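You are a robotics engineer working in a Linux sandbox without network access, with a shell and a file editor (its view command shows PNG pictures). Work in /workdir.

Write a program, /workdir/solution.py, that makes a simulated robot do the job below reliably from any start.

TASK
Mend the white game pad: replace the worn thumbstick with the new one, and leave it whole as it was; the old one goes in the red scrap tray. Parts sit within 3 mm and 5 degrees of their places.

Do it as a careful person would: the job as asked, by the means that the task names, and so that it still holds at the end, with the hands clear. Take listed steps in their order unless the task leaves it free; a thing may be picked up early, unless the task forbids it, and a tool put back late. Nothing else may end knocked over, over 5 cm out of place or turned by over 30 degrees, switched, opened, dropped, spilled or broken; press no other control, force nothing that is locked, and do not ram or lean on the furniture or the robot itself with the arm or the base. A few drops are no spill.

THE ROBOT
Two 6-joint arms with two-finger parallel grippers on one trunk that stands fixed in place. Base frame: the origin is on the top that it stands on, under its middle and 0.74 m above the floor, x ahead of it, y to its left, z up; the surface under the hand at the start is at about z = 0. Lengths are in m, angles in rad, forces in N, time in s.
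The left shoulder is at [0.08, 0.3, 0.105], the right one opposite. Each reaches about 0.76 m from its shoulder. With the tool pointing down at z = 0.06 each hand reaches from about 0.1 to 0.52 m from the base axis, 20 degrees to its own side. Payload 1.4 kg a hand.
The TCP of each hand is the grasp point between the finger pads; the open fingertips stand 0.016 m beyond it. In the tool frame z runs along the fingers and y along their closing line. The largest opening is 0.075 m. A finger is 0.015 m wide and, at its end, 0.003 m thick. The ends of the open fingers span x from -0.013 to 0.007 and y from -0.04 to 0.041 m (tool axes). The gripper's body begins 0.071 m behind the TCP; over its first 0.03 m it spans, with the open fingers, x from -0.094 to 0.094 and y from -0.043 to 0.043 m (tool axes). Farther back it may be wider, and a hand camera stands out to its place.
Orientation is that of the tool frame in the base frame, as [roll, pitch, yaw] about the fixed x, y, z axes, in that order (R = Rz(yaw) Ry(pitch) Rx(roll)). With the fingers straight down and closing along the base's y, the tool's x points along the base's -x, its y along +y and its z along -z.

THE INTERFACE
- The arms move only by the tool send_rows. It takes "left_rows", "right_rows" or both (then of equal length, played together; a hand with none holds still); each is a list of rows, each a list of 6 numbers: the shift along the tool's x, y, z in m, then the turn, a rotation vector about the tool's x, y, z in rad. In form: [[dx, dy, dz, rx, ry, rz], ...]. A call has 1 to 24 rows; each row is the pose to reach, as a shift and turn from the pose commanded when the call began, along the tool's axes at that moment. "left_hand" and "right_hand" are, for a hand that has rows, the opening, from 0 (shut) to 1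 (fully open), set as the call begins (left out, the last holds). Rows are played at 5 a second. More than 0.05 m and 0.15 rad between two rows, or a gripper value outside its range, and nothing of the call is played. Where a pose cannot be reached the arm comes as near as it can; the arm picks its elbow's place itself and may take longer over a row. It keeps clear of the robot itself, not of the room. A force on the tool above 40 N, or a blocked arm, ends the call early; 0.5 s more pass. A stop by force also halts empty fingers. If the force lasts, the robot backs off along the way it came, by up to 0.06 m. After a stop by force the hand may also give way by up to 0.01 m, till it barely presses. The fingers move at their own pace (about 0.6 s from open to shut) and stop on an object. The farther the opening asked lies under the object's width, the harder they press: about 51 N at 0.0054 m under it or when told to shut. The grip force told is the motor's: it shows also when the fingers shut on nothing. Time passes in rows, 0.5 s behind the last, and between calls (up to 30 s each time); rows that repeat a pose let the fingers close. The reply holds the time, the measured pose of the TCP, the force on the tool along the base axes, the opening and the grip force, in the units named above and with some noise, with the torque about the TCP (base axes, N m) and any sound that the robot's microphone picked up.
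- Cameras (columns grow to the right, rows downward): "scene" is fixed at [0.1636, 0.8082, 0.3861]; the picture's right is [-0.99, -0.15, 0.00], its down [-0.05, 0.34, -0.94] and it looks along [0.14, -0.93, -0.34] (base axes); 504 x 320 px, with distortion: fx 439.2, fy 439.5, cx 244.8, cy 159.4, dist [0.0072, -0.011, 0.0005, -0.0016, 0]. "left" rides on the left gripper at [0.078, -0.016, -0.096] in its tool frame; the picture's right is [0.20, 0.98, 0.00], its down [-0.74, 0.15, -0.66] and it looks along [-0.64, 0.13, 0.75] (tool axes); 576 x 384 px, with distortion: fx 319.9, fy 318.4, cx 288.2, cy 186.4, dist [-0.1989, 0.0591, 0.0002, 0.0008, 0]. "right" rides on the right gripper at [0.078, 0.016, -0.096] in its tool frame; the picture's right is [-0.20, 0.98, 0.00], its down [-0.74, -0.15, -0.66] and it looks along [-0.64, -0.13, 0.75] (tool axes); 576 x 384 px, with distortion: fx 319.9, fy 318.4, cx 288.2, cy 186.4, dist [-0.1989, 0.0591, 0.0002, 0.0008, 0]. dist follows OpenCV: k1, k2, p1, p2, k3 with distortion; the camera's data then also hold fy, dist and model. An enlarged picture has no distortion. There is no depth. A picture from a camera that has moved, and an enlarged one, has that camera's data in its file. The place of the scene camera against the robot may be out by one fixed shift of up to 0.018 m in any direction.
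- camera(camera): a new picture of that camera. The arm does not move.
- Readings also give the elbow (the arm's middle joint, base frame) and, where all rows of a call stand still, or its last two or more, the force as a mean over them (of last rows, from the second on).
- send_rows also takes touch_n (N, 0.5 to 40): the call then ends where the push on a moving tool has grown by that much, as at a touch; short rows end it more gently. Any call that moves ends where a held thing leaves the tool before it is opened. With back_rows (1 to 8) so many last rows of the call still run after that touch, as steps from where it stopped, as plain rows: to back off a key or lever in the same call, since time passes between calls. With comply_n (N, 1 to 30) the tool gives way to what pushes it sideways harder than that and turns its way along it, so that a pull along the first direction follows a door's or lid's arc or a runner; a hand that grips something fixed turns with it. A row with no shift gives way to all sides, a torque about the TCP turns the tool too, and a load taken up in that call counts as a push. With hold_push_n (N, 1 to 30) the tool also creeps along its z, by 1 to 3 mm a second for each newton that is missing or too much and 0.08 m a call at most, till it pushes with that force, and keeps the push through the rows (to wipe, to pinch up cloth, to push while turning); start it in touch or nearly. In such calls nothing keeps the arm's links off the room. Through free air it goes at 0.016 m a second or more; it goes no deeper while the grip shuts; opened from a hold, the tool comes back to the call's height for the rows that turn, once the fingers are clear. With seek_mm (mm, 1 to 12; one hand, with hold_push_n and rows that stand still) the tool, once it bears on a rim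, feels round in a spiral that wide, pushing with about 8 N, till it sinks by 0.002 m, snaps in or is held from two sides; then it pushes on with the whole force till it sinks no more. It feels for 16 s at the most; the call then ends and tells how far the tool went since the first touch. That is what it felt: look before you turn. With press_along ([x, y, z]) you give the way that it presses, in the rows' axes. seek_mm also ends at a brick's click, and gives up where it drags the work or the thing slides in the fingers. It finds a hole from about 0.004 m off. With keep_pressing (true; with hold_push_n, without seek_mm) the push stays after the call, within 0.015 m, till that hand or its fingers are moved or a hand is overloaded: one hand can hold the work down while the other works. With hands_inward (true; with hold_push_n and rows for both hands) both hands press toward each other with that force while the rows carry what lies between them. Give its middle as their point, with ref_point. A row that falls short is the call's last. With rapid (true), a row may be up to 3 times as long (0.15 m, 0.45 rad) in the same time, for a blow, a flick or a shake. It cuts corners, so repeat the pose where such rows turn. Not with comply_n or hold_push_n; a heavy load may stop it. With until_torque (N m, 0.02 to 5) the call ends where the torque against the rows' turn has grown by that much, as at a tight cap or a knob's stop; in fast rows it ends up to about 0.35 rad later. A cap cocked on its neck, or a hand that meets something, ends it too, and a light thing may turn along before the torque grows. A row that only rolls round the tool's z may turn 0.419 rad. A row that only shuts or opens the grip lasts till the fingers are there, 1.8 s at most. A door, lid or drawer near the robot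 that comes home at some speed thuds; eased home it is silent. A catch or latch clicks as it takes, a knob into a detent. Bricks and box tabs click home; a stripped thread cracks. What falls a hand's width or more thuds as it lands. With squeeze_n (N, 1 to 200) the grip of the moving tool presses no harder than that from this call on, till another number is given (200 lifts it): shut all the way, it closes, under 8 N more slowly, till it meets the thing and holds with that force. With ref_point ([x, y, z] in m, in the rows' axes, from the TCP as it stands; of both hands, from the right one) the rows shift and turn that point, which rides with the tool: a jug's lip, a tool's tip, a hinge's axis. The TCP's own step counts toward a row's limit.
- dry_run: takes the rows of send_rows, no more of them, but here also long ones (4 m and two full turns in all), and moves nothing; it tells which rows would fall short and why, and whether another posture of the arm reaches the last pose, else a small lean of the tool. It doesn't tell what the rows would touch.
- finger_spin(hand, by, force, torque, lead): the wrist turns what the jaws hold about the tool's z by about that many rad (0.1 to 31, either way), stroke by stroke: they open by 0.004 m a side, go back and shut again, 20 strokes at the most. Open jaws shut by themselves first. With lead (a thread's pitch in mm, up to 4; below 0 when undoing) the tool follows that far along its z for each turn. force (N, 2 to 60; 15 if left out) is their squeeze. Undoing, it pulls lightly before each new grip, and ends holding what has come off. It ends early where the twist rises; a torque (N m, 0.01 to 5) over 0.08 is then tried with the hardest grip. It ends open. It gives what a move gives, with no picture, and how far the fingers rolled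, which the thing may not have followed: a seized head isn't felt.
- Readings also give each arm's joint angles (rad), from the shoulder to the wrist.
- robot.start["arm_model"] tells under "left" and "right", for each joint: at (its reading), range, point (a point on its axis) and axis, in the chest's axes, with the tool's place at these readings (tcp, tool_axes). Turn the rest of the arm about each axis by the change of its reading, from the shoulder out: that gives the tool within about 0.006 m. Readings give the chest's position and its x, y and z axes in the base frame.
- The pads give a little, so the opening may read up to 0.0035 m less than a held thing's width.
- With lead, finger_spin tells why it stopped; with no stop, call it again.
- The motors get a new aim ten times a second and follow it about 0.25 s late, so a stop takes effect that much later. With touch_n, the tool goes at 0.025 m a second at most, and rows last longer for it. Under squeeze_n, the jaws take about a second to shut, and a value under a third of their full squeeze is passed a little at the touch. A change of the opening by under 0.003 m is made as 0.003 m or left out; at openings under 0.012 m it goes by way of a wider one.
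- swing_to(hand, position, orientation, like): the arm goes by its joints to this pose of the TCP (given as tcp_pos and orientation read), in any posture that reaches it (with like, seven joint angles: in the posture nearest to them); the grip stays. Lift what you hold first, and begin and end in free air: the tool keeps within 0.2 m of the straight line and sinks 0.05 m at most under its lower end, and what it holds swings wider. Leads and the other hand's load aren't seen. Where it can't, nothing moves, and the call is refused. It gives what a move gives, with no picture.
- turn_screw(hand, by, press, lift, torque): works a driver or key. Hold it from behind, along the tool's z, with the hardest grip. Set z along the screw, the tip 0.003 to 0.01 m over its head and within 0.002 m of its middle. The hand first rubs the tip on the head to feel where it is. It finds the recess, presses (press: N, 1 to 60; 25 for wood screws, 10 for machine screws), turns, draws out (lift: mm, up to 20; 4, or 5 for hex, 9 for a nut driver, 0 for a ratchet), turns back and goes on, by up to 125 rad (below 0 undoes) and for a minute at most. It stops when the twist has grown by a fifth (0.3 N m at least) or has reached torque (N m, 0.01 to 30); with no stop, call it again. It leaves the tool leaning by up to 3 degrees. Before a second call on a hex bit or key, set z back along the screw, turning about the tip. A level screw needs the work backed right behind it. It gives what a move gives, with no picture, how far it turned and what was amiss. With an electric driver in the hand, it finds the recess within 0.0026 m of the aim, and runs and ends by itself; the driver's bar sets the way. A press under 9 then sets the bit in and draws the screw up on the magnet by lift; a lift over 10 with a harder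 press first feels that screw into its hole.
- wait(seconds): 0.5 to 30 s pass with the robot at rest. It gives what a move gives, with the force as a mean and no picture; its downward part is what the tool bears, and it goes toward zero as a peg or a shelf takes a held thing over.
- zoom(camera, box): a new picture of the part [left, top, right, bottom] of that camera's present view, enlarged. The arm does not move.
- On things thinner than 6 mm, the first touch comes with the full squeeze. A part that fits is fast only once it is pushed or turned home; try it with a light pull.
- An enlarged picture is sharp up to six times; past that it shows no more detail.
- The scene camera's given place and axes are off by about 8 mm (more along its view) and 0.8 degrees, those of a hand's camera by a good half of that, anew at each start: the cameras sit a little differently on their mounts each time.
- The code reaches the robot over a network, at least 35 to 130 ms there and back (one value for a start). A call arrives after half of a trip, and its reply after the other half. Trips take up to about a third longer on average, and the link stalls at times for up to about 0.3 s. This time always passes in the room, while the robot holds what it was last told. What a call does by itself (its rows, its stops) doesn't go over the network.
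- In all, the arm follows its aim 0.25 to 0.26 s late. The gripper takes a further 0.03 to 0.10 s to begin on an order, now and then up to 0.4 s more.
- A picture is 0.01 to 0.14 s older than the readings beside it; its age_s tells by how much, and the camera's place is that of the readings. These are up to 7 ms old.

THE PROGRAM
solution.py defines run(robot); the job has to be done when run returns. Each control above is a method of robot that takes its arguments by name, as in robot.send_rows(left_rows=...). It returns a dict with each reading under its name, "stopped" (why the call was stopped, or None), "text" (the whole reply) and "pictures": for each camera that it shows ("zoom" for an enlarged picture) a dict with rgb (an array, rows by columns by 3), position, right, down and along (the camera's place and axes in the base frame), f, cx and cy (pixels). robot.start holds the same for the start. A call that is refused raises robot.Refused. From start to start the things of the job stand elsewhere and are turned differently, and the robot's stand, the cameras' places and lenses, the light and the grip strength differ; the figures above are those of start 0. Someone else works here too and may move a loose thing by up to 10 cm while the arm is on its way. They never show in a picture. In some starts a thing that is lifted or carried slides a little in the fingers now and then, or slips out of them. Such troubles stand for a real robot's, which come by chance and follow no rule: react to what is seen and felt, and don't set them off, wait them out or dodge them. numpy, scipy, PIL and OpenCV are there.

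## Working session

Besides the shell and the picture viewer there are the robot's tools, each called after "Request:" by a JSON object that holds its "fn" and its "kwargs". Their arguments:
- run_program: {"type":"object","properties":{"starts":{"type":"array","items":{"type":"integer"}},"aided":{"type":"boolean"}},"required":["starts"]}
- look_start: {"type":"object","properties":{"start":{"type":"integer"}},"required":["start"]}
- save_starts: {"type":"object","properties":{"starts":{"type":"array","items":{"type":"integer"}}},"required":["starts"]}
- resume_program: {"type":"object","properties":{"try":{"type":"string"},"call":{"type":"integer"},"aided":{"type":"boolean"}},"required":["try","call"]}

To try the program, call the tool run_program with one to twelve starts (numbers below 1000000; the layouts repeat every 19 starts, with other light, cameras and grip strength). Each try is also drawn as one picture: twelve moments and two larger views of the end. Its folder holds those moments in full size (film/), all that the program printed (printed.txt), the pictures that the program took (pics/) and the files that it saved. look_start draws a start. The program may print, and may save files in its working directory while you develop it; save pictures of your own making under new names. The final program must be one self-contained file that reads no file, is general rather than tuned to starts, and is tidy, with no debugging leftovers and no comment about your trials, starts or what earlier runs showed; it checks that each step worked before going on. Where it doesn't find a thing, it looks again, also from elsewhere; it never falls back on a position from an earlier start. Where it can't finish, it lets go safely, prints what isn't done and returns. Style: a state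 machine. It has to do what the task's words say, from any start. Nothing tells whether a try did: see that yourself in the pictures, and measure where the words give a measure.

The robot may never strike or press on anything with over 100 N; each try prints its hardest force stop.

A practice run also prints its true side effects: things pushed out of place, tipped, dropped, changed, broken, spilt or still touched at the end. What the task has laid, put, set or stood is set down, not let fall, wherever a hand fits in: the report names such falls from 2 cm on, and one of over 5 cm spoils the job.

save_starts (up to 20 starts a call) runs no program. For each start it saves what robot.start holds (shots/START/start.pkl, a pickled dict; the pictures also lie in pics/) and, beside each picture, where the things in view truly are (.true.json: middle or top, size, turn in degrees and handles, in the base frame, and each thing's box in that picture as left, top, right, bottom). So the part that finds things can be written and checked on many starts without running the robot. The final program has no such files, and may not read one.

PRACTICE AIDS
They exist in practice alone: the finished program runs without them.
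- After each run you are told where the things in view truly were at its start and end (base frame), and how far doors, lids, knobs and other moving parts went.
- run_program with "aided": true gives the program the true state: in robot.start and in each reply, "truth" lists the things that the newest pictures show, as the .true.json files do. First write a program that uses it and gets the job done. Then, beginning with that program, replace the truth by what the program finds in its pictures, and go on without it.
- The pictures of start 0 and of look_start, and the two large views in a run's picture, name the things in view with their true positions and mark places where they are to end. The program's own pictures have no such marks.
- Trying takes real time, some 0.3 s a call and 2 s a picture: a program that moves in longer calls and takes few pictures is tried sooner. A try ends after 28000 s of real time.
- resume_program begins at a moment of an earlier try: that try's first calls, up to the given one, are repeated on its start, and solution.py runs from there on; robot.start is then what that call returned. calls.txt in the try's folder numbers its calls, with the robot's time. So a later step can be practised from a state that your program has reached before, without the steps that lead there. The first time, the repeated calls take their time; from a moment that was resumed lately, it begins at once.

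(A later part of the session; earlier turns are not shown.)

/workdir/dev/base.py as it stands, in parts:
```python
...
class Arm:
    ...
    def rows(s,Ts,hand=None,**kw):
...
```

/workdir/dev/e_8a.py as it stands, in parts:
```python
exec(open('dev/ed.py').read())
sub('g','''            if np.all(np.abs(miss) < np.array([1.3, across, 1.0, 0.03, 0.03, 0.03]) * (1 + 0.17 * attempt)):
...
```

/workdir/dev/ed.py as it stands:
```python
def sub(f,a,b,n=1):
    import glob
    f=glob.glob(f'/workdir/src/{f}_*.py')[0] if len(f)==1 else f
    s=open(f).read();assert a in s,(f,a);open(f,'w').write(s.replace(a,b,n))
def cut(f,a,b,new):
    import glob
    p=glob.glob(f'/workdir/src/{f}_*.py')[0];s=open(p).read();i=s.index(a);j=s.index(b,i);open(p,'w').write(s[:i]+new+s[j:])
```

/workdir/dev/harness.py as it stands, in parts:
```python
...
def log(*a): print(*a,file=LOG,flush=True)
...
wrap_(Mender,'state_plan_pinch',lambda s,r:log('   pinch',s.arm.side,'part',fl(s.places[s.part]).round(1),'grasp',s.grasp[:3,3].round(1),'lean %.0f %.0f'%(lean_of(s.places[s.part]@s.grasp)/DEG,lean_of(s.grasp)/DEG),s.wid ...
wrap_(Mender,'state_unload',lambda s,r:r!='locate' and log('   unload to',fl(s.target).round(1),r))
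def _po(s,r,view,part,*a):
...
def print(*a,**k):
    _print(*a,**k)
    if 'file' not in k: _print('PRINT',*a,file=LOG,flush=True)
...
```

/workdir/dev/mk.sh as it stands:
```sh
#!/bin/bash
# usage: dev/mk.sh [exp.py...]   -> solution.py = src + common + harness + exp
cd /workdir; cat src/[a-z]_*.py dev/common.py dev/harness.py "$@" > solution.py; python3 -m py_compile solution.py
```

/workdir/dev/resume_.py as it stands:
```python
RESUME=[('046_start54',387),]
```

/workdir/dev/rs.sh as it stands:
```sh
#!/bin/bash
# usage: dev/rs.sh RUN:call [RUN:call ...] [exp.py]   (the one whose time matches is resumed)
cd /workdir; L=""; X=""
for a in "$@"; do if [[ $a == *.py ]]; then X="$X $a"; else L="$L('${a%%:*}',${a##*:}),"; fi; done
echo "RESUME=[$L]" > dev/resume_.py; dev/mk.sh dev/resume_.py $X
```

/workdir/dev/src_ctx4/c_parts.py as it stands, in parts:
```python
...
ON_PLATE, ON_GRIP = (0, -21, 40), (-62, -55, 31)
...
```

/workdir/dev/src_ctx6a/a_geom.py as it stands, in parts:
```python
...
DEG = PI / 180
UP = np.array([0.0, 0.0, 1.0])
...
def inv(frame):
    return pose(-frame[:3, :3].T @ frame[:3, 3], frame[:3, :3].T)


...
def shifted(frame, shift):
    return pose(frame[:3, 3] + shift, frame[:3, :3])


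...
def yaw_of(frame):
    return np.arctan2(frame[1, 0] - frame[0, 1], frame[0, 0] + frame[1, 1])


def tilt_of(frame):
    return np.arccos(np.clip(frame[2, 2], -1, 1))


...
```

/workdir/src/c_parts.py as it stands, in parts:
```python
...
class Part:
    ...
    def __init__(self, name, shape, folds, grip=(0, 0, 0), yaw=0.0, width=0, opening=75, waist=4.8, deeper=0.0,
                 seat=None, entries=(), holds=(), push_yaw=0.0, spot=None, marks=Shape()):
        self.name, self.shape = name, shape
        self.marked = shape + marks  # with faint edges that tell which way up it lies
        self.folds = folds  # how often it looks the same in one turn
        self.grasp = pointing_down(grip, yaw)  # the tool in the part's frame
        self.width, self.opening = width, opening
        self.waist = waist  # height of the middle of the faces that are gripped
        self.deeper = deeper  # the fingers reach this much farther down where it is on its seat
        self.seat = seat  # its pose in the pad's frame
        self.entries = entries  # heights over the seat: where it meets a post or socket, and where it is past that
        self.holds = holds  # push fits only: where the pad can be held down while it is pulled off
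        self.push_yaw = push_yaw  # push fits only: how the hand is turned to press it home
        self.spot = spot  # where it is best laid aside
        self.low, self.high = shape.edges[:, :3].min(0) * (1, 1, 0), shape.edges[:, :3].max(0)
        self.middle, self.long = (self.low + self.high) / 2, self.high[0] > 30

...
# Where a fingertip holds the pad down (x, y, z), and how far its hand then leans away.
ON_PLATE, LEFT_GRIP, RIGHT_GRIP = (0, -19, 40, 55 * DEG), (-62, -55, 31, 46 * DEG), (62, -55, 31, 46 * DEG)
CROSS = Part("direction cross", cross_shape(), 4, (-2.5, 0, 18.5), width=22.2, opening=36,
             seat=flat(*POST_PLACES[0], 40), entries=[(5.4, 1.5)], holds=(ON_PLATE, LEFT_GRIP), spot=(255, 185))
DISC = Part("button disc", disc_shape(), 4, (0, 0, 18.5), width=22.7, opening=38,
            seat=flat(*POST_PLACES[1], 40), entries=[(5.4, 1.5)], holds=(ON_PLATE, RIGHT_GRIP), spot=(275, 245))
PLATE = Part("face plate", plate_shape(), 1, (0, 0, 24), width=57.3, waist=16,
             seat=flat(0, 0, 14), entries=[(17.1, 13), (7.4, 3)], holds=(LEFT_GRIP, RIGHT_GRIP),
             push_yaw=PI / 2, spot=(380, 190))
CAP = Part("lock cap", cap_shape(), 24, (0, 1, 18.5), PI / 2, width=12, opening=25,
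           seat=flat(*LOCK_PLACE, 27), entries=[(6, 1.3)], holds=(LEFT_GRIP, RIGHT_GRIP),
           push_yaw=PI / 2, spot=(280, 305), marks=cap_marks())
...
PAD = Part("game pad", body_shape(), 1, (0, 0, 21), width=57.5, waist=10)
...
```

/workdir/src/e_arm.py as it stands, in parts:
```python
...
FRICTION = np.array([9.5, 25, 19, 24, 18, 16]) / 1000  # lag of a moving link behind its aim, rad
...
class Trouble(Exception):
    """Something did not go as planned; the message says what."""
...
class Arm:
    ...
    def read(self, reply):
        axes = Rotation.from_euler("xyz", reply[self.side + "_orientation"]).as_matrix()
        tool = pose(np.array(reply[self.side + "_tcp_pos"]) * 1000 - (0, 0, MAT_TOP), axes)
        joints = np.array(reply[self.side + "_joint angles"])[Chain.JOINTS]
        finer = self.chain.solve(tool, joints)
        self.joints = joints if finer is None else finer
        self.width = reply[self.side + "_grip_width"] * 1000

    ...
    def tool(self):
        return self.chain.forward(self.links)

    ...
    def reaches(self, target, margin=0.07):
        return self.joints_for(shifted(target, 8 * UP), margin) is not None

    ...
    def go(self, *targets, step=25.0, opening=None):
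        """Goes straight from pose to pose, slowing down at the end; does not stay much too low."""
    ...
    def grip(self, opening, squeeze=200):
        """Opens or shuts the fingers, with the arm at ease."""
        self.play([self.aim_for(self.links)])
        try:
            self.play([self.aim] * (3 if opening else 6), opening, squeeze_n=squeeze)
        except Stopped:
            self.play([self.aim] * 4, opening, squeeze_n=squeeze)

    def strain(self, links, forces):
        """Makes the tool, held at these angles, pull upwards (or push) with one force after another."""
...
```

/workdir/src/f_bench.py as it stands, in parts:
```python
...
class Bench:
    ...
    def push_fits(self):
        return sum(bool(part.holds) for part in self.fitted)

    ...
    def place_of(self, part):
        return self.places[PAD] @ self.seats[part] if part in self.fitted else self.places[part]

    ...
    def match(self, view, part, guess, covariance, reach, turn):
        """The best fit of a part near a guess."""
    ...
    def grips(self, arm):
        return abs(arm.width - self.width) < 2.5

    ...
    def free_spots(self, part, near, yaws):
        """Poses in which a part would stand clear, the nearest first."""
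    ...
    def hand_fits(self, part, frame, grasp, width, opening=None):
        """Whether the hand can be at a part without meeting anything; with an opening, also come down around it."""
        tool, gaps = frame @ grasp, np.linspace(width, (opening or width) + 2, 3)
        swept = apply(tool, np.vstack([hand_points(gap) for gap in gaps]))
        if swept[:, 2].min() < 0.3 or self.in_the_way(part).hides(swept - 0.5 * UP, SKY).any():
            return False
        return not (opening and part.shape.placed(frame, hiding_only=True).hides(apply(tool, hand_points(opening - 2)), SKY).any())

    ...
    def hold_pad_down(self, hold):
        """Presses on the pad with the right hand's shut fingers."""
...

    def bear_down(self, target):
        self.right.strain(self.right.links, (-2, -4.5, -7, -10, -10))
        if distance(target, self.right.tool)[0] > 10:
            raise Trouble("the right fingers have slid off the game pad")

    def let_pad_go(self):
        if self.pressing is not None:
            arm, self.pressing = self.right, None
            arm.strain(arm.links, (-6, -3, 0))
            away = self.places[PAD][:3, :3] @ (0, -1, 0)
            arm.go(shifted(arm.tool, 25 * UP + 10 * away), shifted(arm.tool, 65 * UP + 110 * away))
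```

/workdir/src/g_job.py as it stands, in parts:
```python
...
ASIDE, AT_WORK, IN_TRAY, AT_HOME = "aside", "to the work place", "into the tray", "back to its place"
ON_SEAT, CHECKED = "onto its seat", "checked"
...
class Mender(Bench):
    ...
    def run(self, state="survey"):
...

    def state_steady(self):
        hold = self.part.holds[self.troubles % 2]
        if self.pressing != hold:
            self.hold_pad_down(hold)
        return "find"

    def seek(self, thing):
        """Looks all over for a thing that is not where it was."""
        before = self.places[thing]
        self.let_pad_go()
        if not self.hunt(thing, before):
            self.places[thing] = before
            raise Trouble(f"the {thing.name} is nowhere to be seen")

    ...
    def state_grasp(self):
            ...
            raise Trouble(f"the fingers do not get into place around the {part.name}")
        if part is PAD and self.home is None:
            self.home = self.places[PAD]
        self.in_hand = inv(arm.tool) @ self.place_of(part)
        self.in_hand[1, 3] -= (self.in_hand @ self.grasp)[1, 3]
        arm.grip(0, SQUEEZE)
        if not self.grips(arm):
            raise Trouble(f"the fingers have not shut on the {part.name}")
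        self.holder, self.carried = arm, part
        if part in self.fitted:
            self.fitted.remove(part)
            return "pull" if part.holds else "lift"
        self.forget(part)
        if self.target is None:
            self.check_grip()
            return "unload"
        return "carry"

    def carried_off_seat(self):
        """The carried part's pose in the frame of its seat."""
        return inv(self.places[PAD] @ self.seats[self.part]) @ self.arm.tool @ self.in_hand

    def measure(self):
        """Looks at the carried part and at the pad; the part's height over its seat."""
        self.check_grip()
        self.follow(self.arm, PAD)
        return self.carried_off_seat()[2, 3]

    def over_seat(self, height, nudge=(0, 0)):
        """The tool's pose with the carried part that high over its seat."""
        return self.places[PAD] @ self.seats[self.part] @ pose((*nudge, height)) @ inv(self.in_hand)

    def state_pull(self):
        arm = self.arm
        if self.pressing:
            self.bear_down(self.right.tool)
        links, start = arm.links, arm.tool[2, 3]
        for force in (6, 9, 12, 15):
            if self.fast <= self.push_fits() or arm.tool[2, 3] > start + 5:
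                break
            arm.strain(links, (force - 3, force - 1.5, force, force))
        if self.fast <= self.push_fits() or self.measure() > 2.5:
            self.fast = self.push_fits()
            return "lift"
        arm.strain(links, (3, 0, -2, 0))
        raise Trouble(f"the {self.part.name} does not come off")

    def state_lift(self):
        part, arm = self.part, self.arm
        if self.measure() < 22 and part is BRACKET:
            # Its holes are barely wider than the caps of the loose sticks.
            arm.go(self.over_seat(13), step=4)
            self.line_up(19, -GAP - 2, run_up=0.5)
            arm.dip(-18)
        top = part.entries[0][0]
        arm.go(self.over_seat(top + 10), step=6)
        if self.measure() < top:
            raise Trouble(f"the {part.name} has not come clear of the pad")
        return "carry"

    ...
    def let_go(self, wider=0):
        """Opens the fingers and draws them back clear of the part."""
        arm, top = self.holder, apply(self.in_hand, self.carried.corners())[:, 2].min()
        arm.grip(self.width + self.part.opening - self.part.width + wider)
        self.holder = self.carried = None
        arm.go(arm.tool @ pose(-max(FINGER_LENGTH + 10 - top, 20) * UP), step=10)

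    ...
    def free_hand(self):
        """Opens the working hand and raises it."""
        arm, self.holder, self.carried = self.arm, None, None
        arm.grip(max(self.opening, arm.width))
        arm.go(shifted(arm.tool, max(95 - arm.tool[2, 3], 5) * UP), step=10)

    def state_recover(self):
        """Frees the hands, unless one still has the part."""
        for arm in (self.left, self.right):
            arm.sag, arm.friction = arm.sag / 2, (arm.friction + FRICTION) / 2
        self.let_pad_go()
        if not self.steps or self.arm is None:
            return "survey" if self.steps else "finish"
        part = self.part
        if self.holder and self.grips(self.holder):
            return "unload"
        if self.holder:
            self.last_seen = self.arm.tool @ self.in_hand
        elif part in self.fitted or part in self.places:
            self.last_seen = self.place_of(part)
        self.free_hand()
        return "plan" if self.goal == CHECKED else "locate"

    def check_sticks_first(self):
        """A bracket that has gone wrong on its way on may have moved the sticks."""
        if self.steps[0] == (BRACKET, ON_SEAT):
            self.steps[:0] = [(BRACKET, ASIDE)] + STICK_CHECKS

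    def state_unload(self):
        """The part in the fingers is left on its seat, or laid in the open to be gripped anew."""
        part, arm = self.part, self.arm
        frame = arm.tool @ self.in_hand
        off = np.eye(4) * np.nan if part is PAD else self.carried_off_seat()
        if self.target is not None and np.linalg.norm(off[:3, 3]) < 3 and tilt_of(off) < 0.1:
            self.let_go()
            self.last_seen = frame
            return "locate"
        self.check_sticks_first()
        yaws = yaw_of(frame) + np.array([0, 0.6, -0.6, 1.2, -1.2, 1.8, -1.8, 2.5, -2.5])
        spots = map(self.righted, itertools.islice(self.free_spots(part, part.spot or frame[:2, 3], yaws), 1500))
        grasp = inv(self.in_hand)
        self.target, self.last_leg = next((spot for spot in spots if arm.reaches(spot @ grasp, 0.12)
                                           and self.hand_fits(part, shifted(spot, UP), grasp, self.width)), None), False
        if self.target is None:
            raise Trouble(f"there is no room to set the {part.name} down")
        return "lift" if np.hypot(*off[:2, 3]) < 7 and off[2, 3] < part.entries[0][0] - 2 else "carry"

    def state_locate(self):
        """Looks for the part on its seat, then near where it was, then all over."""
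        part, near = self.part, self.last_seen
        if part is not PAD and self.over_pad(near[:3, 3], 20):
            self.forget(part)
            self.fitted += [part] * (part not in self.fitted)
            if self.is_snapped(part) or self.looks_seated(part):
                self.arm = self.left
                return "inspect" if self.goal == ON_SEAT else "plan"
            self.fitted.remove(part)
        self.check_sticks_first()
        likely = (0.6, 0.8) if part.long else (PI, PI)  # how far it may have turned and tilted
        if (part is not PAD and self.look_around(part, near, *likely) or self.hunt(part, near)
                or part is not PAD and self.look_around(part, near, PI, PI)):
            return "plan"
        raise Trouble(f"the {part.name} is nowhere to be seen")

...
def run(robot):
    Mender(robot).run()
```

View /workdir/runs/050_start57/film.png

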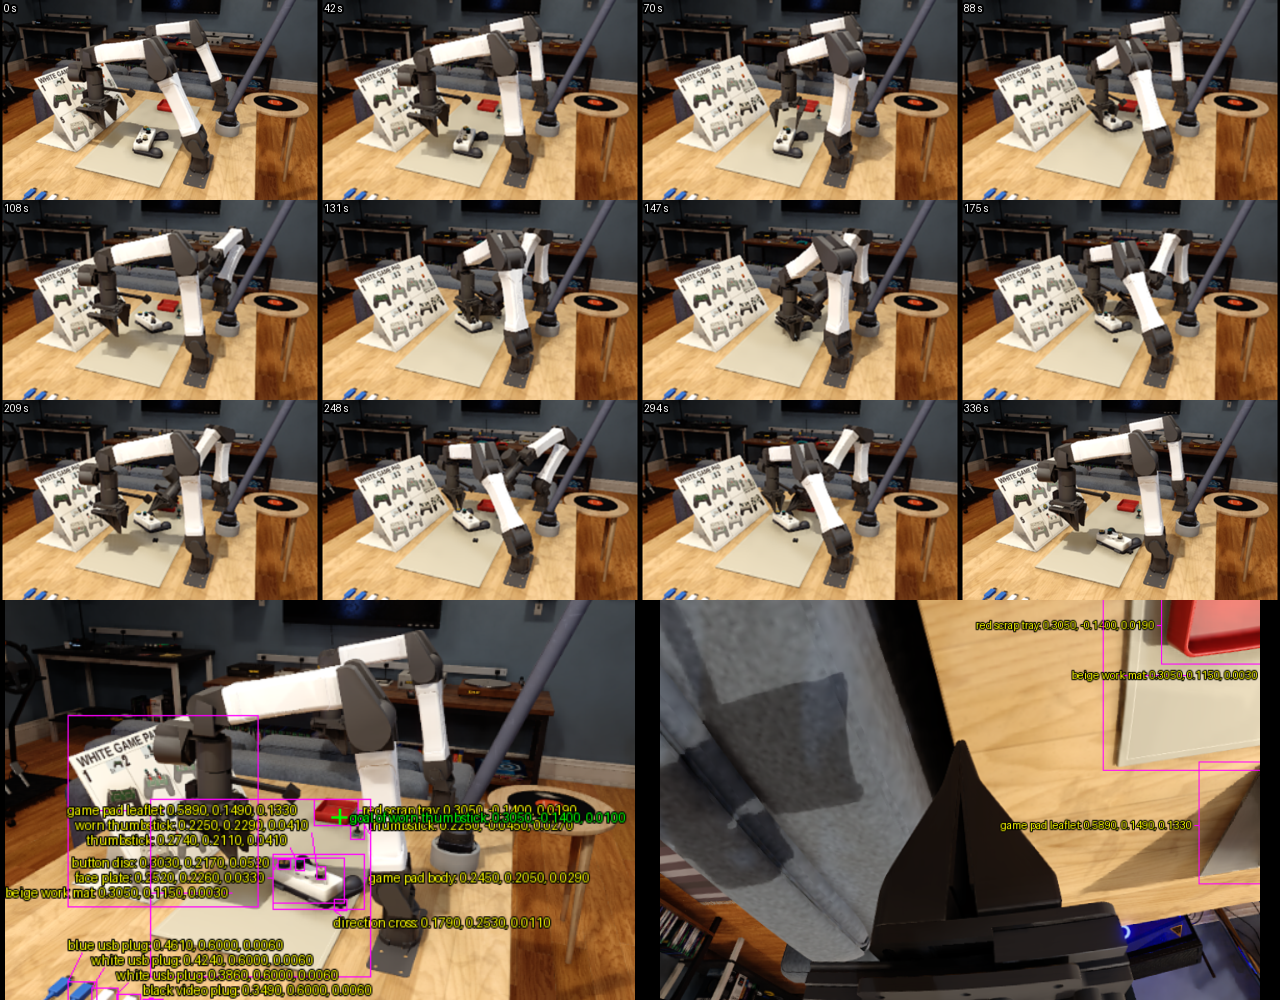

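```bash
cd /workdir && python3 dev/lg.py 050_start61 132 180 -v | cut -c1-130; cat > dev/t51.py <<'E'
import re,glob,collections
S=collections.defaultdict(list)
for f in sorted(glob.glob('/workdir/runs/0[45]*/log.txt')):
    L=open(f).read().split('\n')
    for i,l in enumerate(L):
        m=re.match(r"\[(\d+)\] PULL \('(.*?)'",l)
        if m:
            j=i+1;rows=[]
            while j<len(L) and not L[j].startswith('['):
                k=re.match(r' +strain left (\d+) \[(.*?)\] \[(.*?)\]',L[j])
                if k and k[1]!='0': rows.append((int(k[1]),float(k[2].split()[2]),float(k[3].split()[2])))
                j+=1
            ok='LIFT' in L[j]
            S[m[2]].append((f.split('/')[-2],rows,ok))
for p,v in S.items():
    print(p,collections.Counter((r[-1][0] if r else 0,ok) for _,r,ok in v))
    for n,r,ok in v:
        if r and r[-1][0]>=12: print('   ',n,r,ok)
E
python3 dev/t51.py
```

```text
050_start61
#132 l pad 0.74 len 17 d [0.4 0.3 0.5 -0. -0.1 0.1]
MEASURE [2.7 -0.1 13.9 -0.3 -2.3 0.]
INHAND plate 0.72 [0. -0. 0. -0.1 -0. -0.1]
#135 l pad 0.58 len 15 d [-1.1 -0.5 -0.1 0. 0.2 -0.2]
MEASURE [1. -0.4 27.3 -0.1 -0.2 -0.1]
[135] CARRY t=249
INHAND plate 0.71 [-0.2 -0.1 0. -0.2 0.2 0.]
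[138] SET_DOWN t=254
from z 28.9
dip 8 z 23.6 [-3.4 3.3 4.8]
from z 23.6
dip 8 z 23.1 [-3.5 3.3 6.2]
strain left 0 [0.8 0.5 -1.2 -0.1 0.2 -0.1] [-2.4 0.1 1.4]
grip (91.00000000000001,) w 75.0
#146 l plate 0.83 len 94 d [-0.1 -0. 0.4 0. 0.2 -0.]
[146] NEXT t=265
PRINT Done: face plate aside
[146] PLAN ('lock cap', 'aside') t=265 real=528
way left [326. 82. 27. -34. 0.] -> [280. 305. 0. -35. 0.] True
[146] STEADY t=265
[146] FIND t=265
#149 l pad 0.61 len 91 d [3.1 2.4 2. 0.1 0.1 -0.3]
[149] GRASP t=272
land [-0.4 0.3 0.4 -0.1 -0. -0.2] lead [-9. 25. 13. -21. -22. -18.]
#151 l pad 0.63 len 88 d [-0.2 0.6 -1. -0.1 -0.2 0.1]
grip (0, 45) w 12.0
[153] PULL t=279
strain right -10 [1. -1.8 3.1 0.4 0.4 0.1] [-1. -0.7 8.2]
strain left 6 [-0.8 0.2 -1.3 0. -0.1 -0.] [2.3 -2.5 -4.8]
strain left 9 [0.1 -0.5 -5.1 0.6 0.4 -0.2] [3. -2.9 -5.9]
#157 l cap 0.52 len 25 d [-0.1 0.5 2.1 0.3 -0.1 -0.]
#157 l cap 0.50 len 24 d [-0.1 1. 6.5 -0.3 -0.1 0.]
#157 l cap 0.00 len 0 d [0. 0. 0. 0. 0. 0.]
INHAND cap 0.00 [-0. -0. -0.2 0.2 -0. -0.]
#158 l pad 0.58 len 86 d [1.8 -1.4 4.6 0. -1.3 -0.5]
MEASURE [0. 0.1 0.3 -0.3 0.6 0.6]
strain left 0 [-0.3 2.3 2.7 -1.1 0.2 -0.3] [1.1 0.3 -1.9]
PRINT Trouble in state 'pull': the lock cap does not come off
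[159] RECOVER t=286
strain right 0 [-1.2 -0.1 1.7 0.4 -0.3 0.6] [0. 0.4 -1.2]
[161] UNLOAD t=290
grip (25,) w 25.0
[164] LOCATE t=294
[164] PLAN ('lock cap', 'aside') t=294 real=572
way left [330. 82. 27. -35. 0.] -> [280. 305. 0. -35. 0.] True
[164] STEADY t=294
#169 r pad 0.58 len 85 d [4.8 2. -11. -1.2 -0.1 1.6]
#171 r pad 0.68 len 39 d [-4.4 -1.5 4.4 0.4 -0.3 -0.3]
land [0.5 2.3 0.8 -0.4 0.1 0.1] lead [-9. 23. 17. -24. -18. -15.]
#173 r pad 0.66 len 49 d [0.9 0.8 0.8 0. -0.2 0.]
from z 44.0
dip 3.9 z 43.8 [-2.1 0.7 4.]
strain right -10 [0.7 -2.2 2.6 0.5 0.3 -0.8] [-1.6 -4.2 10.1]
[175] FIND t=316
#177 l pad 0.56 len 89 d [-4.2 -3.6 -3.9 -0.2 1.4 -0.8]
[177] GRASP t=320
call 178 send_rows ['left hand out of reach, approached as far as the arm can: row 5 (row 5: the arm would meet the other arm; sho
PRINT Trouble in state 'grasp': the left arm was stopped: left hand out of reach, approached as far as the arm can: row 5 (row 5: 
[178] RECOVER t=324
call 179 send_rows ['right hand out of reach, approached as far as the arm can: row 1 (row 1: the arm would meet the other arm; sh
PRINT Trouble in state 'recover': the right arm was stopped: right hand out of reach, approached as far as the arm can: row 1 (row
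[179] RECOVER t=325
grip (25,) w 25.0
direction cross Counter({(6, True): 51, (0, True): 2, (9, False): 1, (9, True): 1})
button disc Counter({(6, True): 52, (12, False): 3, (15, False): 2, (9, False): 1, (0, True): 1})
    040_start31 [(6, -1.1, -4.4), (9, -1.6, -5.4), (12, -5.6, -8.1)] False
    040_start31 [(6, -1.1, -0.5), (9, -4.0, -4.1), (12, -8.8, -6.2)] False
    040_start31 [(6, -1.4, -3.5), (9, -2.4, -5.0), (12, -6.9, -7.2)] False
    050_start57 [(6, -1.3, -1.2), (9, -1.9, -3.4), (12, -2.9, -4.4), (15, -3.6, -10.2)] False
    050_start57 [(6, -1.4, -2.7), (9, -2.2, -3.4), (12, -2.8, -4.7), (15, -5.1, -10.2)] False
face plate Counter({(9, True): 38, (12, True): 10, (6, True): 2, (15, True): 1})
    040_start22 [(6, -0.4, -3.6), (9, -0.6, -7.3), (12, -16.3, -3.4)] True
    040_start27 [(6, -0.7, -5.8), (9, -1.0, -9.1), (12, -17.3, -4.0)] True
    041_start36 [(6, -0.2, -3.3), (9, -0.6, -5.4), (12, -18.9, -4.3)] True
    041_start37 [(6, -0.4, -3.6), (9, -0.8, -7.5), (12, -16.4, -3.4)] True
    041_start42 [(6, -1.0, -5.3), (9, -1.5, -9.2), (12, -15.5, -3.6)] True
    041_start50 [(6, -0.7, -5.8), (9, -1.3, -8.3), (12, -15.3, -3.3)] True
    042_start53 [(6, -0.1, -5.5), (9, -0.4, -6.6), (12, -16.1, -3.3)] True
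    049_start19 [(6, -1.0, -2.3), (9, -1.3, -5.9), (12, -1.7, -9.2), (15, -19.8, -3.8)] True
    049_start43 [(6, -0.3, -4.1), (9, -0.7, -5.6), (12, -18.2, -2.4)] True
    050_start30 [(6, -1.3, -2.8), (9, -1.6, -6.2), (12, -15.6, -4.0)] True
    050_start63 [(6, -0.3, -5.2), (9, -0.6, -8.1), (12, -17.3, -3.6)] True
lock cap Counter({(9, True): 36, (12, True): 14, (9, False): 1})
    040_start24 [(6, -0.3, -6.9), (9, -3.7, -7.2), (12, -21.3, -3.5)] True
    040_start25 [(6, -0.5, -4.8), (9, -3.2, -7.3), (12, -20.4, -3.5)] True
    041_start33 [(6, 0.0, -5.1), (9, -0.3, -7.3), (12, -20.4, -2.8)] True
    041_start37 [(6, -0.6, -5.7), (9, -1.5, -7.2), (12, -18.0, -3.6)] True
    041_start38 [(6, -0.8, -4.7), (9, -3.5, -6.4), (12, -22.9, -2.6)] True
    041_start42 [(6, -1.0, -5.0), (9, -4.4, -7.1), (12, -21.2, -3.3)] True
    041_start48 [(6, -0.3, -5.1), (9, -1.8, -6.1), (12, -21.9, -3.1)] True
    042_start33 [(6, -0.0, -3.5), (9, -2.8, -6.9), (12, -22.6, -3.0)] True
    042_start53 [(6, -1.2, -3.4), (9, -3.7, -8.5), (12, -21.4, -3.4)] True
    049_start20 [(6, -0.2, -3.0), (9, -3.2, -7.2), (12, -20.7, -3.0)] True
    050_start23 [(6, -1.5, -3.8), (9, -4.5, -7.0), (12, -22.6, -2.3)] True
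    050_start58 [(6, -0.4, -5.7), (9, -4.0, -8.2), (12, -20.3, -3.9)] True
    050_start59 [(6, -0.7, -5.2), (9, -2.7, -9.3), (12, -19.9, -3.9)] True
    050_start62 [(6, -1.1, -4.8), (9, -2.6, -7.2), (12, -20.2, -3.3)] True
```

```bash
cd /workdir && python3 dev/lg.py 050_start43 455 540 -v | cut -c1-130 | grep -v "^from\|INHAND"; grep -h "truly" -r runs/050_start43/*.txt | head -3 | cut -c1-50; ls runs/050_start43
```

```text
050_start43
#458 l pad 0.82 len 40 d [0.7 0. 0.1 -0.1 -0.1 0.1]
MEASURE [0.6 0.2 8.5 -0.1 -0.9 -0.]
dip 12.9 z 57.3 [-1.6 0.8 6.6]
#461 l pad 0.84 len 33 d [-0.3 -0.1 -0.3 -0. 0.1 -0.]
MEASURE [0. -0.2 -0.2 -0.4 0.4 -0.3]
[461] RELEASE t=777
strain left 0 [0.5 0.8 -0.1 0. 0.1 -0.1] [-1.3 0.8 1.2]
grip (36.0,) w 35.9
[465] INSPECT t=784
#466 l pad 0.77 len 69 d [-0.8 0.8 -0.5 0.1 0.2 -0.]
#467 l cross 0.73 len 100 d [-0.1 -0.1 0.2 -0.3 -0.4 0.4]
OFF direction cross [0.1 0.2 0.7]
[467] PRESS t=784
grip (0,) w 0.0
land [0.2 -0.3 0.5 -0.1 0.1 0.2] lead [-9. 23. 16. -23. -24. -12.]
#472 l pad 0.79 len 52 d [1. -0.8 0.7 -0.1 -0.2 0.1]
dip 5.1 z 67.1 [-4.1 2.3 6.9]
strain left -6 [-0.1 0.9 0. 0. 0. -0.3] [-4.5 2.8 5.5]
strain left -10 [0. 1.1 0.1 0. 0.1 -0.3] [-1.8 1.2 8.8]
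strain left -14 [-0. 1.5 0.7 0. 0.1 -0.3] [-3.2 2. 14.2]
call 477 send_rows ['heard: snap'] None
strain left -18 [-0.4 1.3 1.5 0.1 0.4 -0.3] [-3.8 2.4 16.6]
strain left 0.0 [-0.2 -0.1 1.1 0. 0.3 -0.1] [0.2 0.2 0.2]
grip (36,) w 35.9
[481] INSPECT t=805
#482 l pad 0.75 len 75 d [0. 2.1 -0.3 0.1 -0.1 0.4]
#483 l cross 0.76 len 69 d [0. -0.3 -0.4 -0.7 0.4 0.3]
OFF direction cross [0.3 -0.4 0.9]
[483] NEXT t=805
PRINT Done: direction cross onto its seat
[483] PLAN ('button disc', 'onto its seat') t=805 real=1096
way left [270. 246. 0. -35. 0.] -> [370. 49. 40. -36. 0.] True
[483] FIND t=805
#485 l disc 0.86 len 100 d [2.4 0.2 -2.8 -0.2 0.4 -0.5]
[485] GRASP t=809
land [1.1 -0. 0.4 0.3 0.4 0.] lead [-8. 21. 16. -26. -23. -10.]
#487 l disc 0.66 len 100 d [0. -0.6 0.8 -0.1 -0.7 -0.4]
land [-0.4 -1. 0.8 0.2 0.1 0.] lead [-9. 19. 17. -26. -22. -12.]
#489 l disc 0.66 len 100 d [0.2 -0.2 0.1 -0. -0.1 0.]
grip (0, 45) w 22.4
[491] CARRY t=819
#494 l pad 0.81 len 43 d [-0.7 1.2 2.8 0.2 0. -0.2]
[495] FIT t=825
land [0.4 -0.2 -0.3 0.1 0.1 -0.1] lead [-9. 18. 18. -27. -21. -12.]
#498 l pad 0.83 len 37 d [-0.1 -0.1 -0.3 0.1 0. -0.]
MEASURE [0.5 -0.1 9.5 0. -0.7 0.1]
dip 12.9 z 56.4 [-3.6 2.7 3.1]
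#501 l pad 0.83 len 38 d [0.3 -0.1 -0.2 0. -0.1 -0.]
MEASURE [0.1 0. -0.6 -0. 0.3 -0.2]
[501] RELEASE t=831
strain left 0 [0.1 0.8 0.1 0. 0.1 -0.1] [1. -0.6 1.4]
grip (38.0,) w 38.6
[505] INSPECT t=838
#506 l pad 0.84 len 49 d [-0.8 0.4 0.5 -0. 0.1 0.2]
#507 l disc 0.81 len 87 d [-0.1 -0.2 0. -0.3 -0.7 -0.4]
OFF button disc [0.2 0. 0.9]
[507] PRESS t=838
grip (0,) w 0.0
land [0. 0.7 -3.6 -0.1 -0.7 -0.1] lead [-8. 25. 15. -25. -22. -13.]
#512 l pad 0.83 len 47 d [0.7 -0.1 0. -0. -0.1 -0.]
dip 9.5 z 67.5 [-5.7 4.9 2.2]
call 514 send_rows ['heard: snap'] None
strain left -6 [0.1 0.3 1. 0.1 0.5 -0.] [-6.5 6. 3.6]
call 515 send_rows ['heard: pop'] None
strain left 0.0 [-0. -0.2 1.1 -0.1 0.5 0.1] [-1.3 1.8 0.2]
call 516 send_rows ['heard: snap'] None
grip (38,) w 38.1
[518] INSPECT t=856
#519 l pad 0.82 len 49 d [0.1 1. -0.2 -0. 0.1 0.2]
#520 l disc 0.85 len 81 d [-0. -0.2 -0.9 -0.3 -0.5 -0.6]
OFF button disc [0.2 -0.9 0.8]
[520] NEXT t=856
PRINT Done: button disc onto its seat
[520] PLAN ('game pad', 'back to its place') t=856 real=1154
way left [325. 72. 0. -36. 0.] -> [411. 73. 0. -92. 0.] True
[520] FIND t=856
#522 l pad 0.78 len 84 d [0.1 -1.2 -0.1 0.1 0.2 0.1]
[522] GRASP t=860
land [-0.9 0.4 -0.3 -0.1 -0. 0.2] lead [-8. 23. 17. -26. -23. -11.]
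#524 l pad 0.71 len 72 d [-0.1 -0.7 -0.1 0.2 -0.1 -0.]
grip (0, 45) w 57.8
[526] CARRY t=868
[530] SET_DOWN t=874
dip 8 z 21.9 [-6.4 6.8 -1.7]
strain left 0 [1.2 1.4 0.1 -0.1 -0.1 -0.2] [1.6 -1.7 -0.4]
grip (91.0,) w 74.8
#538 l pad 0.74 len 83 d [0.5 -1. -0.3 -0.2 -0.3 -0.2]
[538] NEXT t=887
PRINT Done: game pad back to its place
[538] PLAN t=887 real=1195
[538] FINISH t=887
PRINT The game pad is mended.
calls.txt
ck.pkl
film
film.png
go.pkl
log.txt
pics
printed.txt
rec.pkl
solution.py
```

```bash
cd /workdir && cp -r src dev/src_ctx7a && cat > dev/e_8b.py <<'E'
exec(open('dev/ed.py').read())
import re,glob
sub('c','ON_PLATE, LEFT_GRIP, RIGHT_GRIP = (0, -19, 40, 55 * DEG), (-62, -55, 31, 46 * DEG), (62, -55, 31, 46 * DEG)','ON_PLATE, ON_GRIP = (0, -19, 40, 55 * DEG), (-62, -55, 31, 46 * DEG)')
sub('c','holds=(ON_PLATE, LEFT_GRIP)','hold=ON_PLATE')
sub('c','holds=(ON_PLATE, RIGHT_GRIP)','hold=ON_PLATE')
sub('c','holds=(LEFT_GRIP, RIGHT_GRIP)','hold=ON_GRIP',2)
sub('c','holds=(), push','hold=None, push')
sub('c','self.holds = holds  # push fits only: where the pad can be held down','self.hold = hold  # push fits only: where the pad is held down')
for f in glob.glob('src/[fg]_*.py'):
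    s=open(f).read();open(f,'w').write(s.replace('part.holds','part.hold'))
cut('g','    def state_steady','    def seek','''    def state_steady(self):
        if self.pressing != self.part.hold:
            self.hold_pad_down(self.part.hold)
        return "find"

''')
cut('g','    def state_pull','    def state_lift','''    def state_pull(self):
        arm = self.arm
        if self.pressing:
            self.bear_down(self.right.tool, min(10 + 3 * self.troubles, 16))
        links, start = arm.links, arm.tool[2, 3]
        for force in range(6, 22, 3):
            arm.strain(links, (force - 3, force - 1.5, force, force))
            if self.fast <= self.push_fits() or arm.tool[2, 3] > start + 10:
                break
        if self.fast <= self.push_fits() or self.measure() > 2.5:
            self.fast = self.push_fits()
            return "lift"
        arm.strain(links, (3, 0, -2, 0))
        raise Trouble(f"the {self.part.name} does not come off")

''')
sub('g','''        arm.go(self.over_seat(top + 10), step=6)
''','''        arm.go(self.over_seat(top + 10), step=6)
        if self.fast > self.push_fits():
            return "pull"  # it has snapped in again
''')
sub('f','''    def bear_down(self, target):
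        self.right.strain(self.right.links, (-2, -4.5, -7, -10, -10))''','''    def bear_down(self, target, force=10):
        self.right.strain(self.right.links, -force * np.array([0.2, 0.45, 0.7, 1, 1]))''')
cut('g','    def state_recover','    def check_sticks_first','''    def state_recover(self):
        """Frees the hands, unless one still has the part."""
        for arm in (self.left, self.right):
            arm.sag, arm.friction = arm.sag / 2, (arm.friction + FRICTION) / 2
        if not self.steps or self.arm is None:
            return "survey" if self.steps else "finish"
        part = self.part
        if self.holder:
            self.last_seen = self.arm.tool @ self.in_hand
        elif part in self.fitted or part in self.places:
            self.last_seen = self.place_of(part)
        if self.holder and self.grips(self.holder) and not self.rests_on_seat():
            self.let_pad_go()
            return "unload"
        self.free_hand()
        self.let_pad_go()
        return "plan" if self.goal == CHECKED else "locate"

    def rests_on_seat(self):
        """Whether the part in the fingers is so near its seat that it can be let go there."""
        if self.part is PAD or self.target is None:
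            return False
        off, snapped = self.carried_off_seat(), self.fast > self.push_fits()
        return np.linalg.norm(off[:3, 3]) < (12 if snapped else 3) and (snapped or tilt_of(off) < 0.1)

''')
cut('g','    def state_unload','    def state_locate','''    def state_unload(self):
        """The part in the fingers is laid in the open, to be gripped anew."""
        part, arm, grasp = self.part, self.arm, inv(self.in_hand)
        frame = arm.tool @ self.in_hand
        self.check_sticks_first()
        yaws = yaw_of(frame) + np.array([0, 0.6, -0.6, 1.2, -1.2, 1.8, -1.8, 2.5, -2.5])
        spots = map(self.righted, itertools.islice(self.free_spots(part, part.spot or frame[:2, 3], yaws), 1500))
        self.target = next((spot for spot in spots if arm.reaches(spot @ grasp, 0.12)
                            and self.hand_fits(part, shifted(spot, UP), grasp, self.width)), None)
        self.last_leg = False
        if self.target is None:
            raise Trouble(f"there is no room to set the {part.name} down")
        if part is PAD:
            return "carry"
        off = self.carried_off_seat()[:3, 3]
        return "lift" if np.hypot(*off[:2]) < 7 and off[2] < part.entries[0][0] - 2 else "carry"

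''')
E
python3 dev/e_8b.py; grep -n "holds\|GRIP" src/*.py | cut -c1-150; sed -i "s/wrap_(Mender,'state_unload',lambda s,r:r!='locate' and log/wrap_(Mender,'state_unload',lambda s,r:log/" dev/harness.py
```

```text
src/c_parts.py:201:# Where a fingertip holds the pad down (x, y, z), and how far its hand then leans away.
src/c_parts.py:202:ON_PLATE, ON_GRIP = (0, -19, 40, 55 * DEG), (-62, -55, 31, 46 * DEG)
src/c_parts.py:208:             seat=flat(0, 0, 14), entries=[(17.1, 13), (7.4, 3)], hold=ON_GRIP,
src/c_parts.py:211:           seat=flat(*LOCK_PLACE, 27), entries=[(6, 1.3)], hold=ON_GRIP,
src/d_view.py:131:    """Moves a shape's pose onto the edges in a view; the covariance holds it near `centre`."""
src/e_arm.py:267:            # The other joints get a little less, so that their friction holds them when the part gives.
src/f_bench.py:29:        self.pressing = None  # the point of the pad that the right hand holds down
src/g_job.py:93:        holds = [(grasp, start @ turn) if part.folds > 1 else (turn @ grasp, start) for turn in turns]
src/g_job.py:95:            near = [(grasp, frame) for grasp, frame in holds if arm.reaches(frame @ grasp, margin)]
```

```bash
cd /workdir && cat > dev/e_8c.py <<'E'
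exec(open('dev/ed.py').read())
sub('g','''        self.holder, self.carried = arm, part
''','''        self.holder, self.carried = arm, part
        self.opening = self.width + part.opening - part.width  # enough to let go of it
''')
sub('g','arm.grip(self.width + self.part.opening - self.part.width + wider)','arm.grip(self.opening + wider)')
E
python3 dev/e_8c.py; cat > dev/x_stop2.py <<'E'
def main(m,state):
    nxt=Mender.state_next
    def stop(s):
        part,goal=s.steps[0];r=nxt(s)
        return None if (part,goal)==(CAP,ASIDE) else r
    Mender.state_next=stop
    m.run(state)
E
dev/rs.sh 050_start57:81 050_start61:153 dev/x_stop2.py
```

```text
(no output)
```

Request:
{"fn": "resume_program", "kwargs": {"try": "050_start57", "call": 81}}

```text
start 57: the program ran to its end; ended at 405 s after 111 calls; force stops 0; side effects: none; picture: runs/051_start57/film.png
truly, at the start (base frame, m): game pad body middle [0.262, 0.23, 0.029], turned -82.0 degrees; thumbstick middle [0.281, 0.206, 0.041], turned -82.0 degrees; face plate middle [0.285, 0.233, 0.033], turned -82.0 degrees; direction cross middle [0.287, 0.285, 0.051], turned -82.0 degrees; button disc middle [0.301, 0.184, 0.052], turned -82.0 degrees; worn thumbstick middle [0.274, 0.258, 0.041], turned -82.0 degrees; red scrap tray middle [0.305, -0.14, 0.019], turned -90.0 degrees; beige work mat middle [0.305, 0.115, 0.003], turned -90.0 degrees; game pad leaflet middle [0.589, 0.149, 0.133], turned -93.0 degrees; white usb plug middle [0.386, 0.6, 0.006], turned -180.0 degrees; white usb plug middle [0.424, 0.6, 0.006], turned 180.0 degrees; black video plug middle [0.349, 0.6, 0.006], turned 180.0 degrees; blue usb plug middle [0.461, 0.6, 0.006], turned -180.0 degrees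; blue usb plug middle [0.499, 0.6, 0.006], turned 180.0 degrees
truly, at the end (base frame, m): game pad body middle [0.235, 0.23, 0.029], turned -21.0 degrees; thumbstick middle [0.225, -0.045, 0.027], turned -90.0 degrees; thumbstick middle [0.264, 0.235, 0.041], turned -21.0 degrees; face plate middle [0.243, 0.251, 0.033], turned -21.0 degrees; direction cross middle [0.161, 0.257, 0.011], turned -21.0 degrees; button disc middle [0.294, 0.241, 0.051], turned -31.0 degrees; worn thumbstick middle [0.216, 0.254, 0.041], turned -21.0 degrees; red scrap tray top [0.305, -0.14, 0.01], turned -90.0 degrees; red scrap tray middle [0.305, -0.14, 0.019], turned -90.0 degrees; beige work mat middle [0.305, 0.115, 0.003], turned -90.0 degrees; black video plug middle [0.311, 0.6, 0.006], turned -180.0 degrees; black video plug middle [0.349, 0.6, 0.006], turned 180.0 degrees; yellow network plug middle [0.274, 0.598, 0.007], turned 180.0 degrees; white usb plug middle [0.386, 0.6, 0.006], turned -180.0 degrees; yellow network plug middle [0.236, 0.598, 0.007], turned -180.0 degrees; game pad leaflet middle [0.589, 0.149, 0.133], turned -93.0 degrees
Trouble in state 'lift': the button disc has not come clear of the pad
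Trouble in state 'lift': the button disc has not come clear of the pad
Done: button disc aside
Trouble in state 'steady': the game pad is not where it was
Trouble in state 'steady': the game pad is not where it was
Trouble in state 'steady': the game pad is not where it was
Trouble in state 'steady': the game pad is not where it was
Trouble in state 'steady': the game pad is not where it was
Trouble in state 'steady': the game pad is not where it was
Not done: face plate aside
Not done: lock cap aside
Not done: stick bracket aside
Not done: sound thumbstick checked
Not done: worn thumbstick into the tray
Not done: new thumbstick onto its seat
Not done: sound thumbstick checked
Not done: stick bracket onto its seat
Not done: sound thumbstick checked
Not done: new thumbstick checked
Not done: lock cap onto its seat
Not done: face plate onto its seat
Not done: direction cross onto its seat
Not done: button disc onto its seat
Not done: game pad back to its place
```

Request:
{"fn": "resume_program", "kwargs": {"try": "050_start61", "call": 153}}

```text
start 61: the program ran to its end; ended at 301 s after 19 calls; force stops 0; side effects: gamepad body is still touched; picture: runs/052_start61/film.png
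truly, at the start (base frame, m): game pad body middle [0.404, 0.133, 0.029], turned -43.0 degrees; thumbstick middle [0.275, -0.145, 0.027], turned -90.0 degrees; thumbstick middle [0.433, 0.127, 0.041], turned -43.0 degrees; stick bracket middle [0.417, 0.148, 0.029], turned -43.0 degrees; face plate middle [0.419, 0.15, 0.033], turned -43.0 degrees; direction cross middle [0.387, 0.191, 0.051], turned -43.0 degrees; button disc middle [0.463, 0.122, 0.052], turned -43.0 degrees; worn thumbstick middle [0.395, 0.162, 0.041], turned -43.0 degrees; red scrap tray top [0.355, -0.24, 0.01], turned -90.0 degrees; red scrap tray middle [0.355, -0.24, 0.019], turned -90.0 degrees; black video plug middle [0.399, 0.5, 0.006], turned 180.0 degrees; black video plug middle [0.361, 0.5, 0.006], turned -180.0 degrees; white usb plug middle [0.436, 0.5, 0.006], turned -180.0 degrees; yellow network plug middle [0.324, 0.498, 0.007], turned 180.0 degrees; white usb plug middle [0.474, 0.5, 0.006], turned 180.0 degrees; blue usb plug middle [0.511, 0.5, 0.006], turned -180.0 degrees
truly, at the end (base frame, m): game pad body middle [0.319, 0.061, 0.029], turned -37.0 degrees; thumbstick middle [0.275, -0.145, 0.027], turned -90.0 degrees; thumbstick middle [0.349, 0.058, 0.041], turned -37.0 degrees; stick bracket middle [0.331, 0.077, 0.029], turned -37.0 degrees; lock cap middle [0.284, 0.299, 0.01], turned -36.0 degrees; face plate middle [0.373, 0.192, 0.019], turned -37.0 degrees; direction cross middle [0.261, 0.193, 0.011], turned -35.0 degrees; button disc middle [0.282, 0.249, 0.011], turned -36.0 degrees; worn thumbstick middle [0.308, 0.089, 0.041], turned -37.0 degrees; red scrap tray top [0.355, -0.24, 0.01], turned -90.0 degrees; beige work mat middle [0.355, 0.015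, 0.003], turned -90.0 degrees; yellow network plug middle [0.286, 0.498, 0.007], turned -180.0 degrees; yellow network plug middle [0.324, 0.498, 0.007], turned 180.0 degrees; green audio plug middle [0.249, 0.498, 0.006], turned 180.0 degrees; black video plug middle [0.361, 0.5, 0.006], turned -180.0 degrees; green audio plug middle [0.211, 0.498, 0.006], turned -180.0 degrees
Done: lock cap aside
```

```bash
cd /workdir && python3 dev/lg.py 051_start57 0 125 -v | cut -c1-130; sed -n 78,92p runs/051_start57/calls.txt | cut -c1-200
```

```text
051_start57
resumed ('050_start57', 81)
[81] PULL t=175
strain right -10.0 [-0.5 -0.7 1.7 0.5 -0. -0.] [-2.5 -3.3 11.3]
call 83 send_rows ['heard: snap'] None
strain left 6 [0.1 -1.7 -1.3 -0.1 -0.2 0.3] [5.8 -3.9 -4.2]
strain left 9 [0.4 -1.3 -1.7 -0.1 -0.1 0.3] [4. -2.6 -5.8]
strain left 12 [0.4 0.3 -2.2 -0.1 -0.1 0.1] [3.1 -2.7 -8.5]
strain left 15 [0.9 0.1 -3.6 -0.2 -0.3 0.1] [5. -2.8 -8.9]
strain left 18 [1.4 0.2 -7.4 -0.3 -0.4 0.1] [3.7 -1.5 -11.2]
strain left 21 [2.6 1.7 -10.8 -0.4 -0.5 -0.] [2.6 -0.6 -13.4]
INHAND disc 0.64 [0. 0. 0.1 0.3 -3.2 0.1]
#90 l pad 0.58 len 45 d [-1.2 2.6 7. -0.1 -0.9 0.5]
MEASURE [-0.5 -0.4 3.3 0.6 -2.8 -0.2]
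[90] LIFT t=186
INHAND disc 0.63 [0.1 0. -0.1 0. -0.3 0.1]
#92 l pad 0.59 len 45 d [-0.1 -0.1 0.3 -0. 0. 0.1]
MEASURE [-0.2 -0.4 3. 0.6 -3.2 -0.3]
go left [1.8 0.5 -14.9]
INHAND disc 0.66 [0.2 -0. 0.2 -0.2 -3.3 0.3]
#97 l pad 0.66 len 46 d [1.3 2.2 -1.6 -0.1 -0.3 -0.3]
MEASURE [-0.2 -0.4 2.1 0.3 -1.8 0.4]
PRINT Trouble in state 'lift': the button disc has not come clear of the pad
[97] RECOVER t=193
grip (38,) w 37.4
strain right 0 [3.1 -4.3 2.2 1.2 1. -0.3] [1.7 2.2 -1.]
[102] LOCATE t=203
#106 l pad 0.81 len 56 d [4. 0.8 -5. 0.1 0.7 -0.2]
#107 l disc 0.80 len 82 d [-0.2 -0.1 -0.3 0.3 -0.3 0.7]
OFF button disc [0.2 -0.3 0.8]
[107] PLAN ('button disc', 'aside') t=214 real=180
way left [369. 54. 40. -35. 0.] -> [275. 245. 0. -35. 0.] True
[107] FIND t=214
#109 l pad 0.82 len 52 d [-1.2 -0.1 -0.7 0. 0.1 0.]
[109] GRASP t=216
land [-0. 0.1 -0.1 -0.1 0.1 -0.1] lead [-10. 24. 18. -26. -20. -17.]
#111 l pad 0.76 len 58 d [1.6 -1. -0.3 -0. 0. -0.1]
land [0.3 0.5 0.3 -0. -0.1 0.1] lead [-9. 25. 16. -24. -20. -16.]
#113 l pad 0.78 len 55 d [0. -0. 0.2 0. 0. 0.1]
grip (0, 45) w 22.6
[115] PULL t=227
strain left 6 [0.1 -0.4 -2.7 -0. -0.3 0.1] [1.6 -0.8 -3.2]
[116] LIFT t=228
INHAND disc 0.58 [0.2 0.1 -0.5 0.2 -0.9 0.5]
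#118 l pad 0.75 len 45 d [0.3 0.9 1.9 0. -0.3 0.1]
MEASURE [0.1 0.1 0.2 0.1 -0.8 0.5]
INHAND disc 0.62 [0.4 0. 0.2 -0. -5.2 0.7]
#121 l pad 0.56 len 43 d [4.5 -0.4 7.4 -0.1 -1.4 -0.1]
MEASURE [-0.2 0.2 3.9 0.2 -4.1 0.6]
PRINT Trouble in state 'lift': the button disc has not come clear of the pad
[121] RECOVER t=231
[121] UNLOAD t=231
unload to [275. 245. 0. -34.7 0.] carry
[121] CARRY t=231
go left [18.7 -28. 21.9]
#125 l disc 0.52 len 68 d [0.3 0. 2.6 0.6 10.9 4.1]
#125 l disc 0.53 len 67 d [1.1 -0.2 7.5 0.7 11.1 4.]
#125 l disc 0.26 len 76 d [2.5 -5.8 6.1 3.6 -3. 0.1]
INHAND disc 0.26 [-0.2 0.2 -0.4 0.6 10.9 4.1]
[125] SET_DOWN t=239
go left [5.6 -5.1 25.7]
from z 50.3
dip 8 z 50.8 [-5.1 -2. 28.3]
call 128 send_rows ['heard: pop'] None
strain left 0 [-3.2 1.1 -4.7 -0.3 -1.1 -0.2] [-2.7 -0.6 5.2]
call 130 send_rows ['heard: snap'] None
grip (54.0,) w 54.2
78 171.8 s send_rows
79 171.8 s zoom
80 172.9 s send_rows
81 175.3 s send_rows
82 177.1 s send_rows
83 178.5 s send_rows
84 179.9 s send_rows
85 181.4 s send_rows
86 182.8 s send_rows
87 184.2 s send_rows
88 185.6 s send_rows
89 185.7 s zoom
90 185.9 s zoom
91 186.9 s zoom
92 187.1 s zoom
```

```bash
cd /workdir && grep -n "heard\|Trouble\|PULL\|PRINT Done" runs/040_start31/log.txt | sed -n 1,24p | cut -c1-120; python3 - <<'E'
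import re,glob
for f in sorted(glob.glob('/workdir/runs/0[345]*/log.txt')):
    L=open(f).read().split('\n');st=''
    for i,l in enumerate(L):
        m=re.match(r"\[(\d+)\] (\w+) \('(.*?)', '(.*?)'",l)
        if m: st=m
        if 'heard' in l and st and st[4]=='aside' and (st[2]!='PULL' or 'snap' in l): print(f.split('/')[-2],st[1],st[2],st[3],l.strip()[:60])
E
```

```text
16:PRINT Done: new thumbstick aside
36:PRINT Done: game pad to the work place
53:[57] PULL ('direction cross', 'aside') t=118 real=199
59:PRINT Trouble in state 'pull': the direction cross does not come off
82:[84] PULL ('direction cross', 'aside') t=165 real=252
84:     call 86 send_rows ['heard: pop'] None
105:PRINT Done: direction cross aside
129:[127] PULL ('button disc', 'aside') t=236 real=341
135:PRINT Trouble in state 'pull': the button disc does not come off
160:[156] PULL ('button disc', 'aside') t=286 real=395
167:PRINT Trouble in state 'pull': the button disc does not come off
194:[188] PULL ('button disc', 'aside') t=340 real=457
201:PRINT Trouble in state 'pull': the button disc does not come off
226:[218] PULL ('button disc', 'aside') t=391 real=517
233:PRINT Trouble in state 'pull': the button disc does not come off
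040_start27 66 GRASP button disc call 69 send_rows ['heard: pop'] None
041_start49 166 LIFT lock cap call 169 send_rows ['heard: pop'] None
050_start57 73 GRASP button disc call 81 send_rows ['heard: pop'] None
050_start57 82 LIFT button disc call 85 send_rows ['heard: snap'] None
051_start57 81 PULL button disc call 83 send_rows ['heard: snap'] None
051_start57 125 SET_DOWN button disc call 128 send_rows ['heard: pop'] None
051_start57 125 SET_DOWN button disc call 130 send_rows ['heard: snap'] None
```

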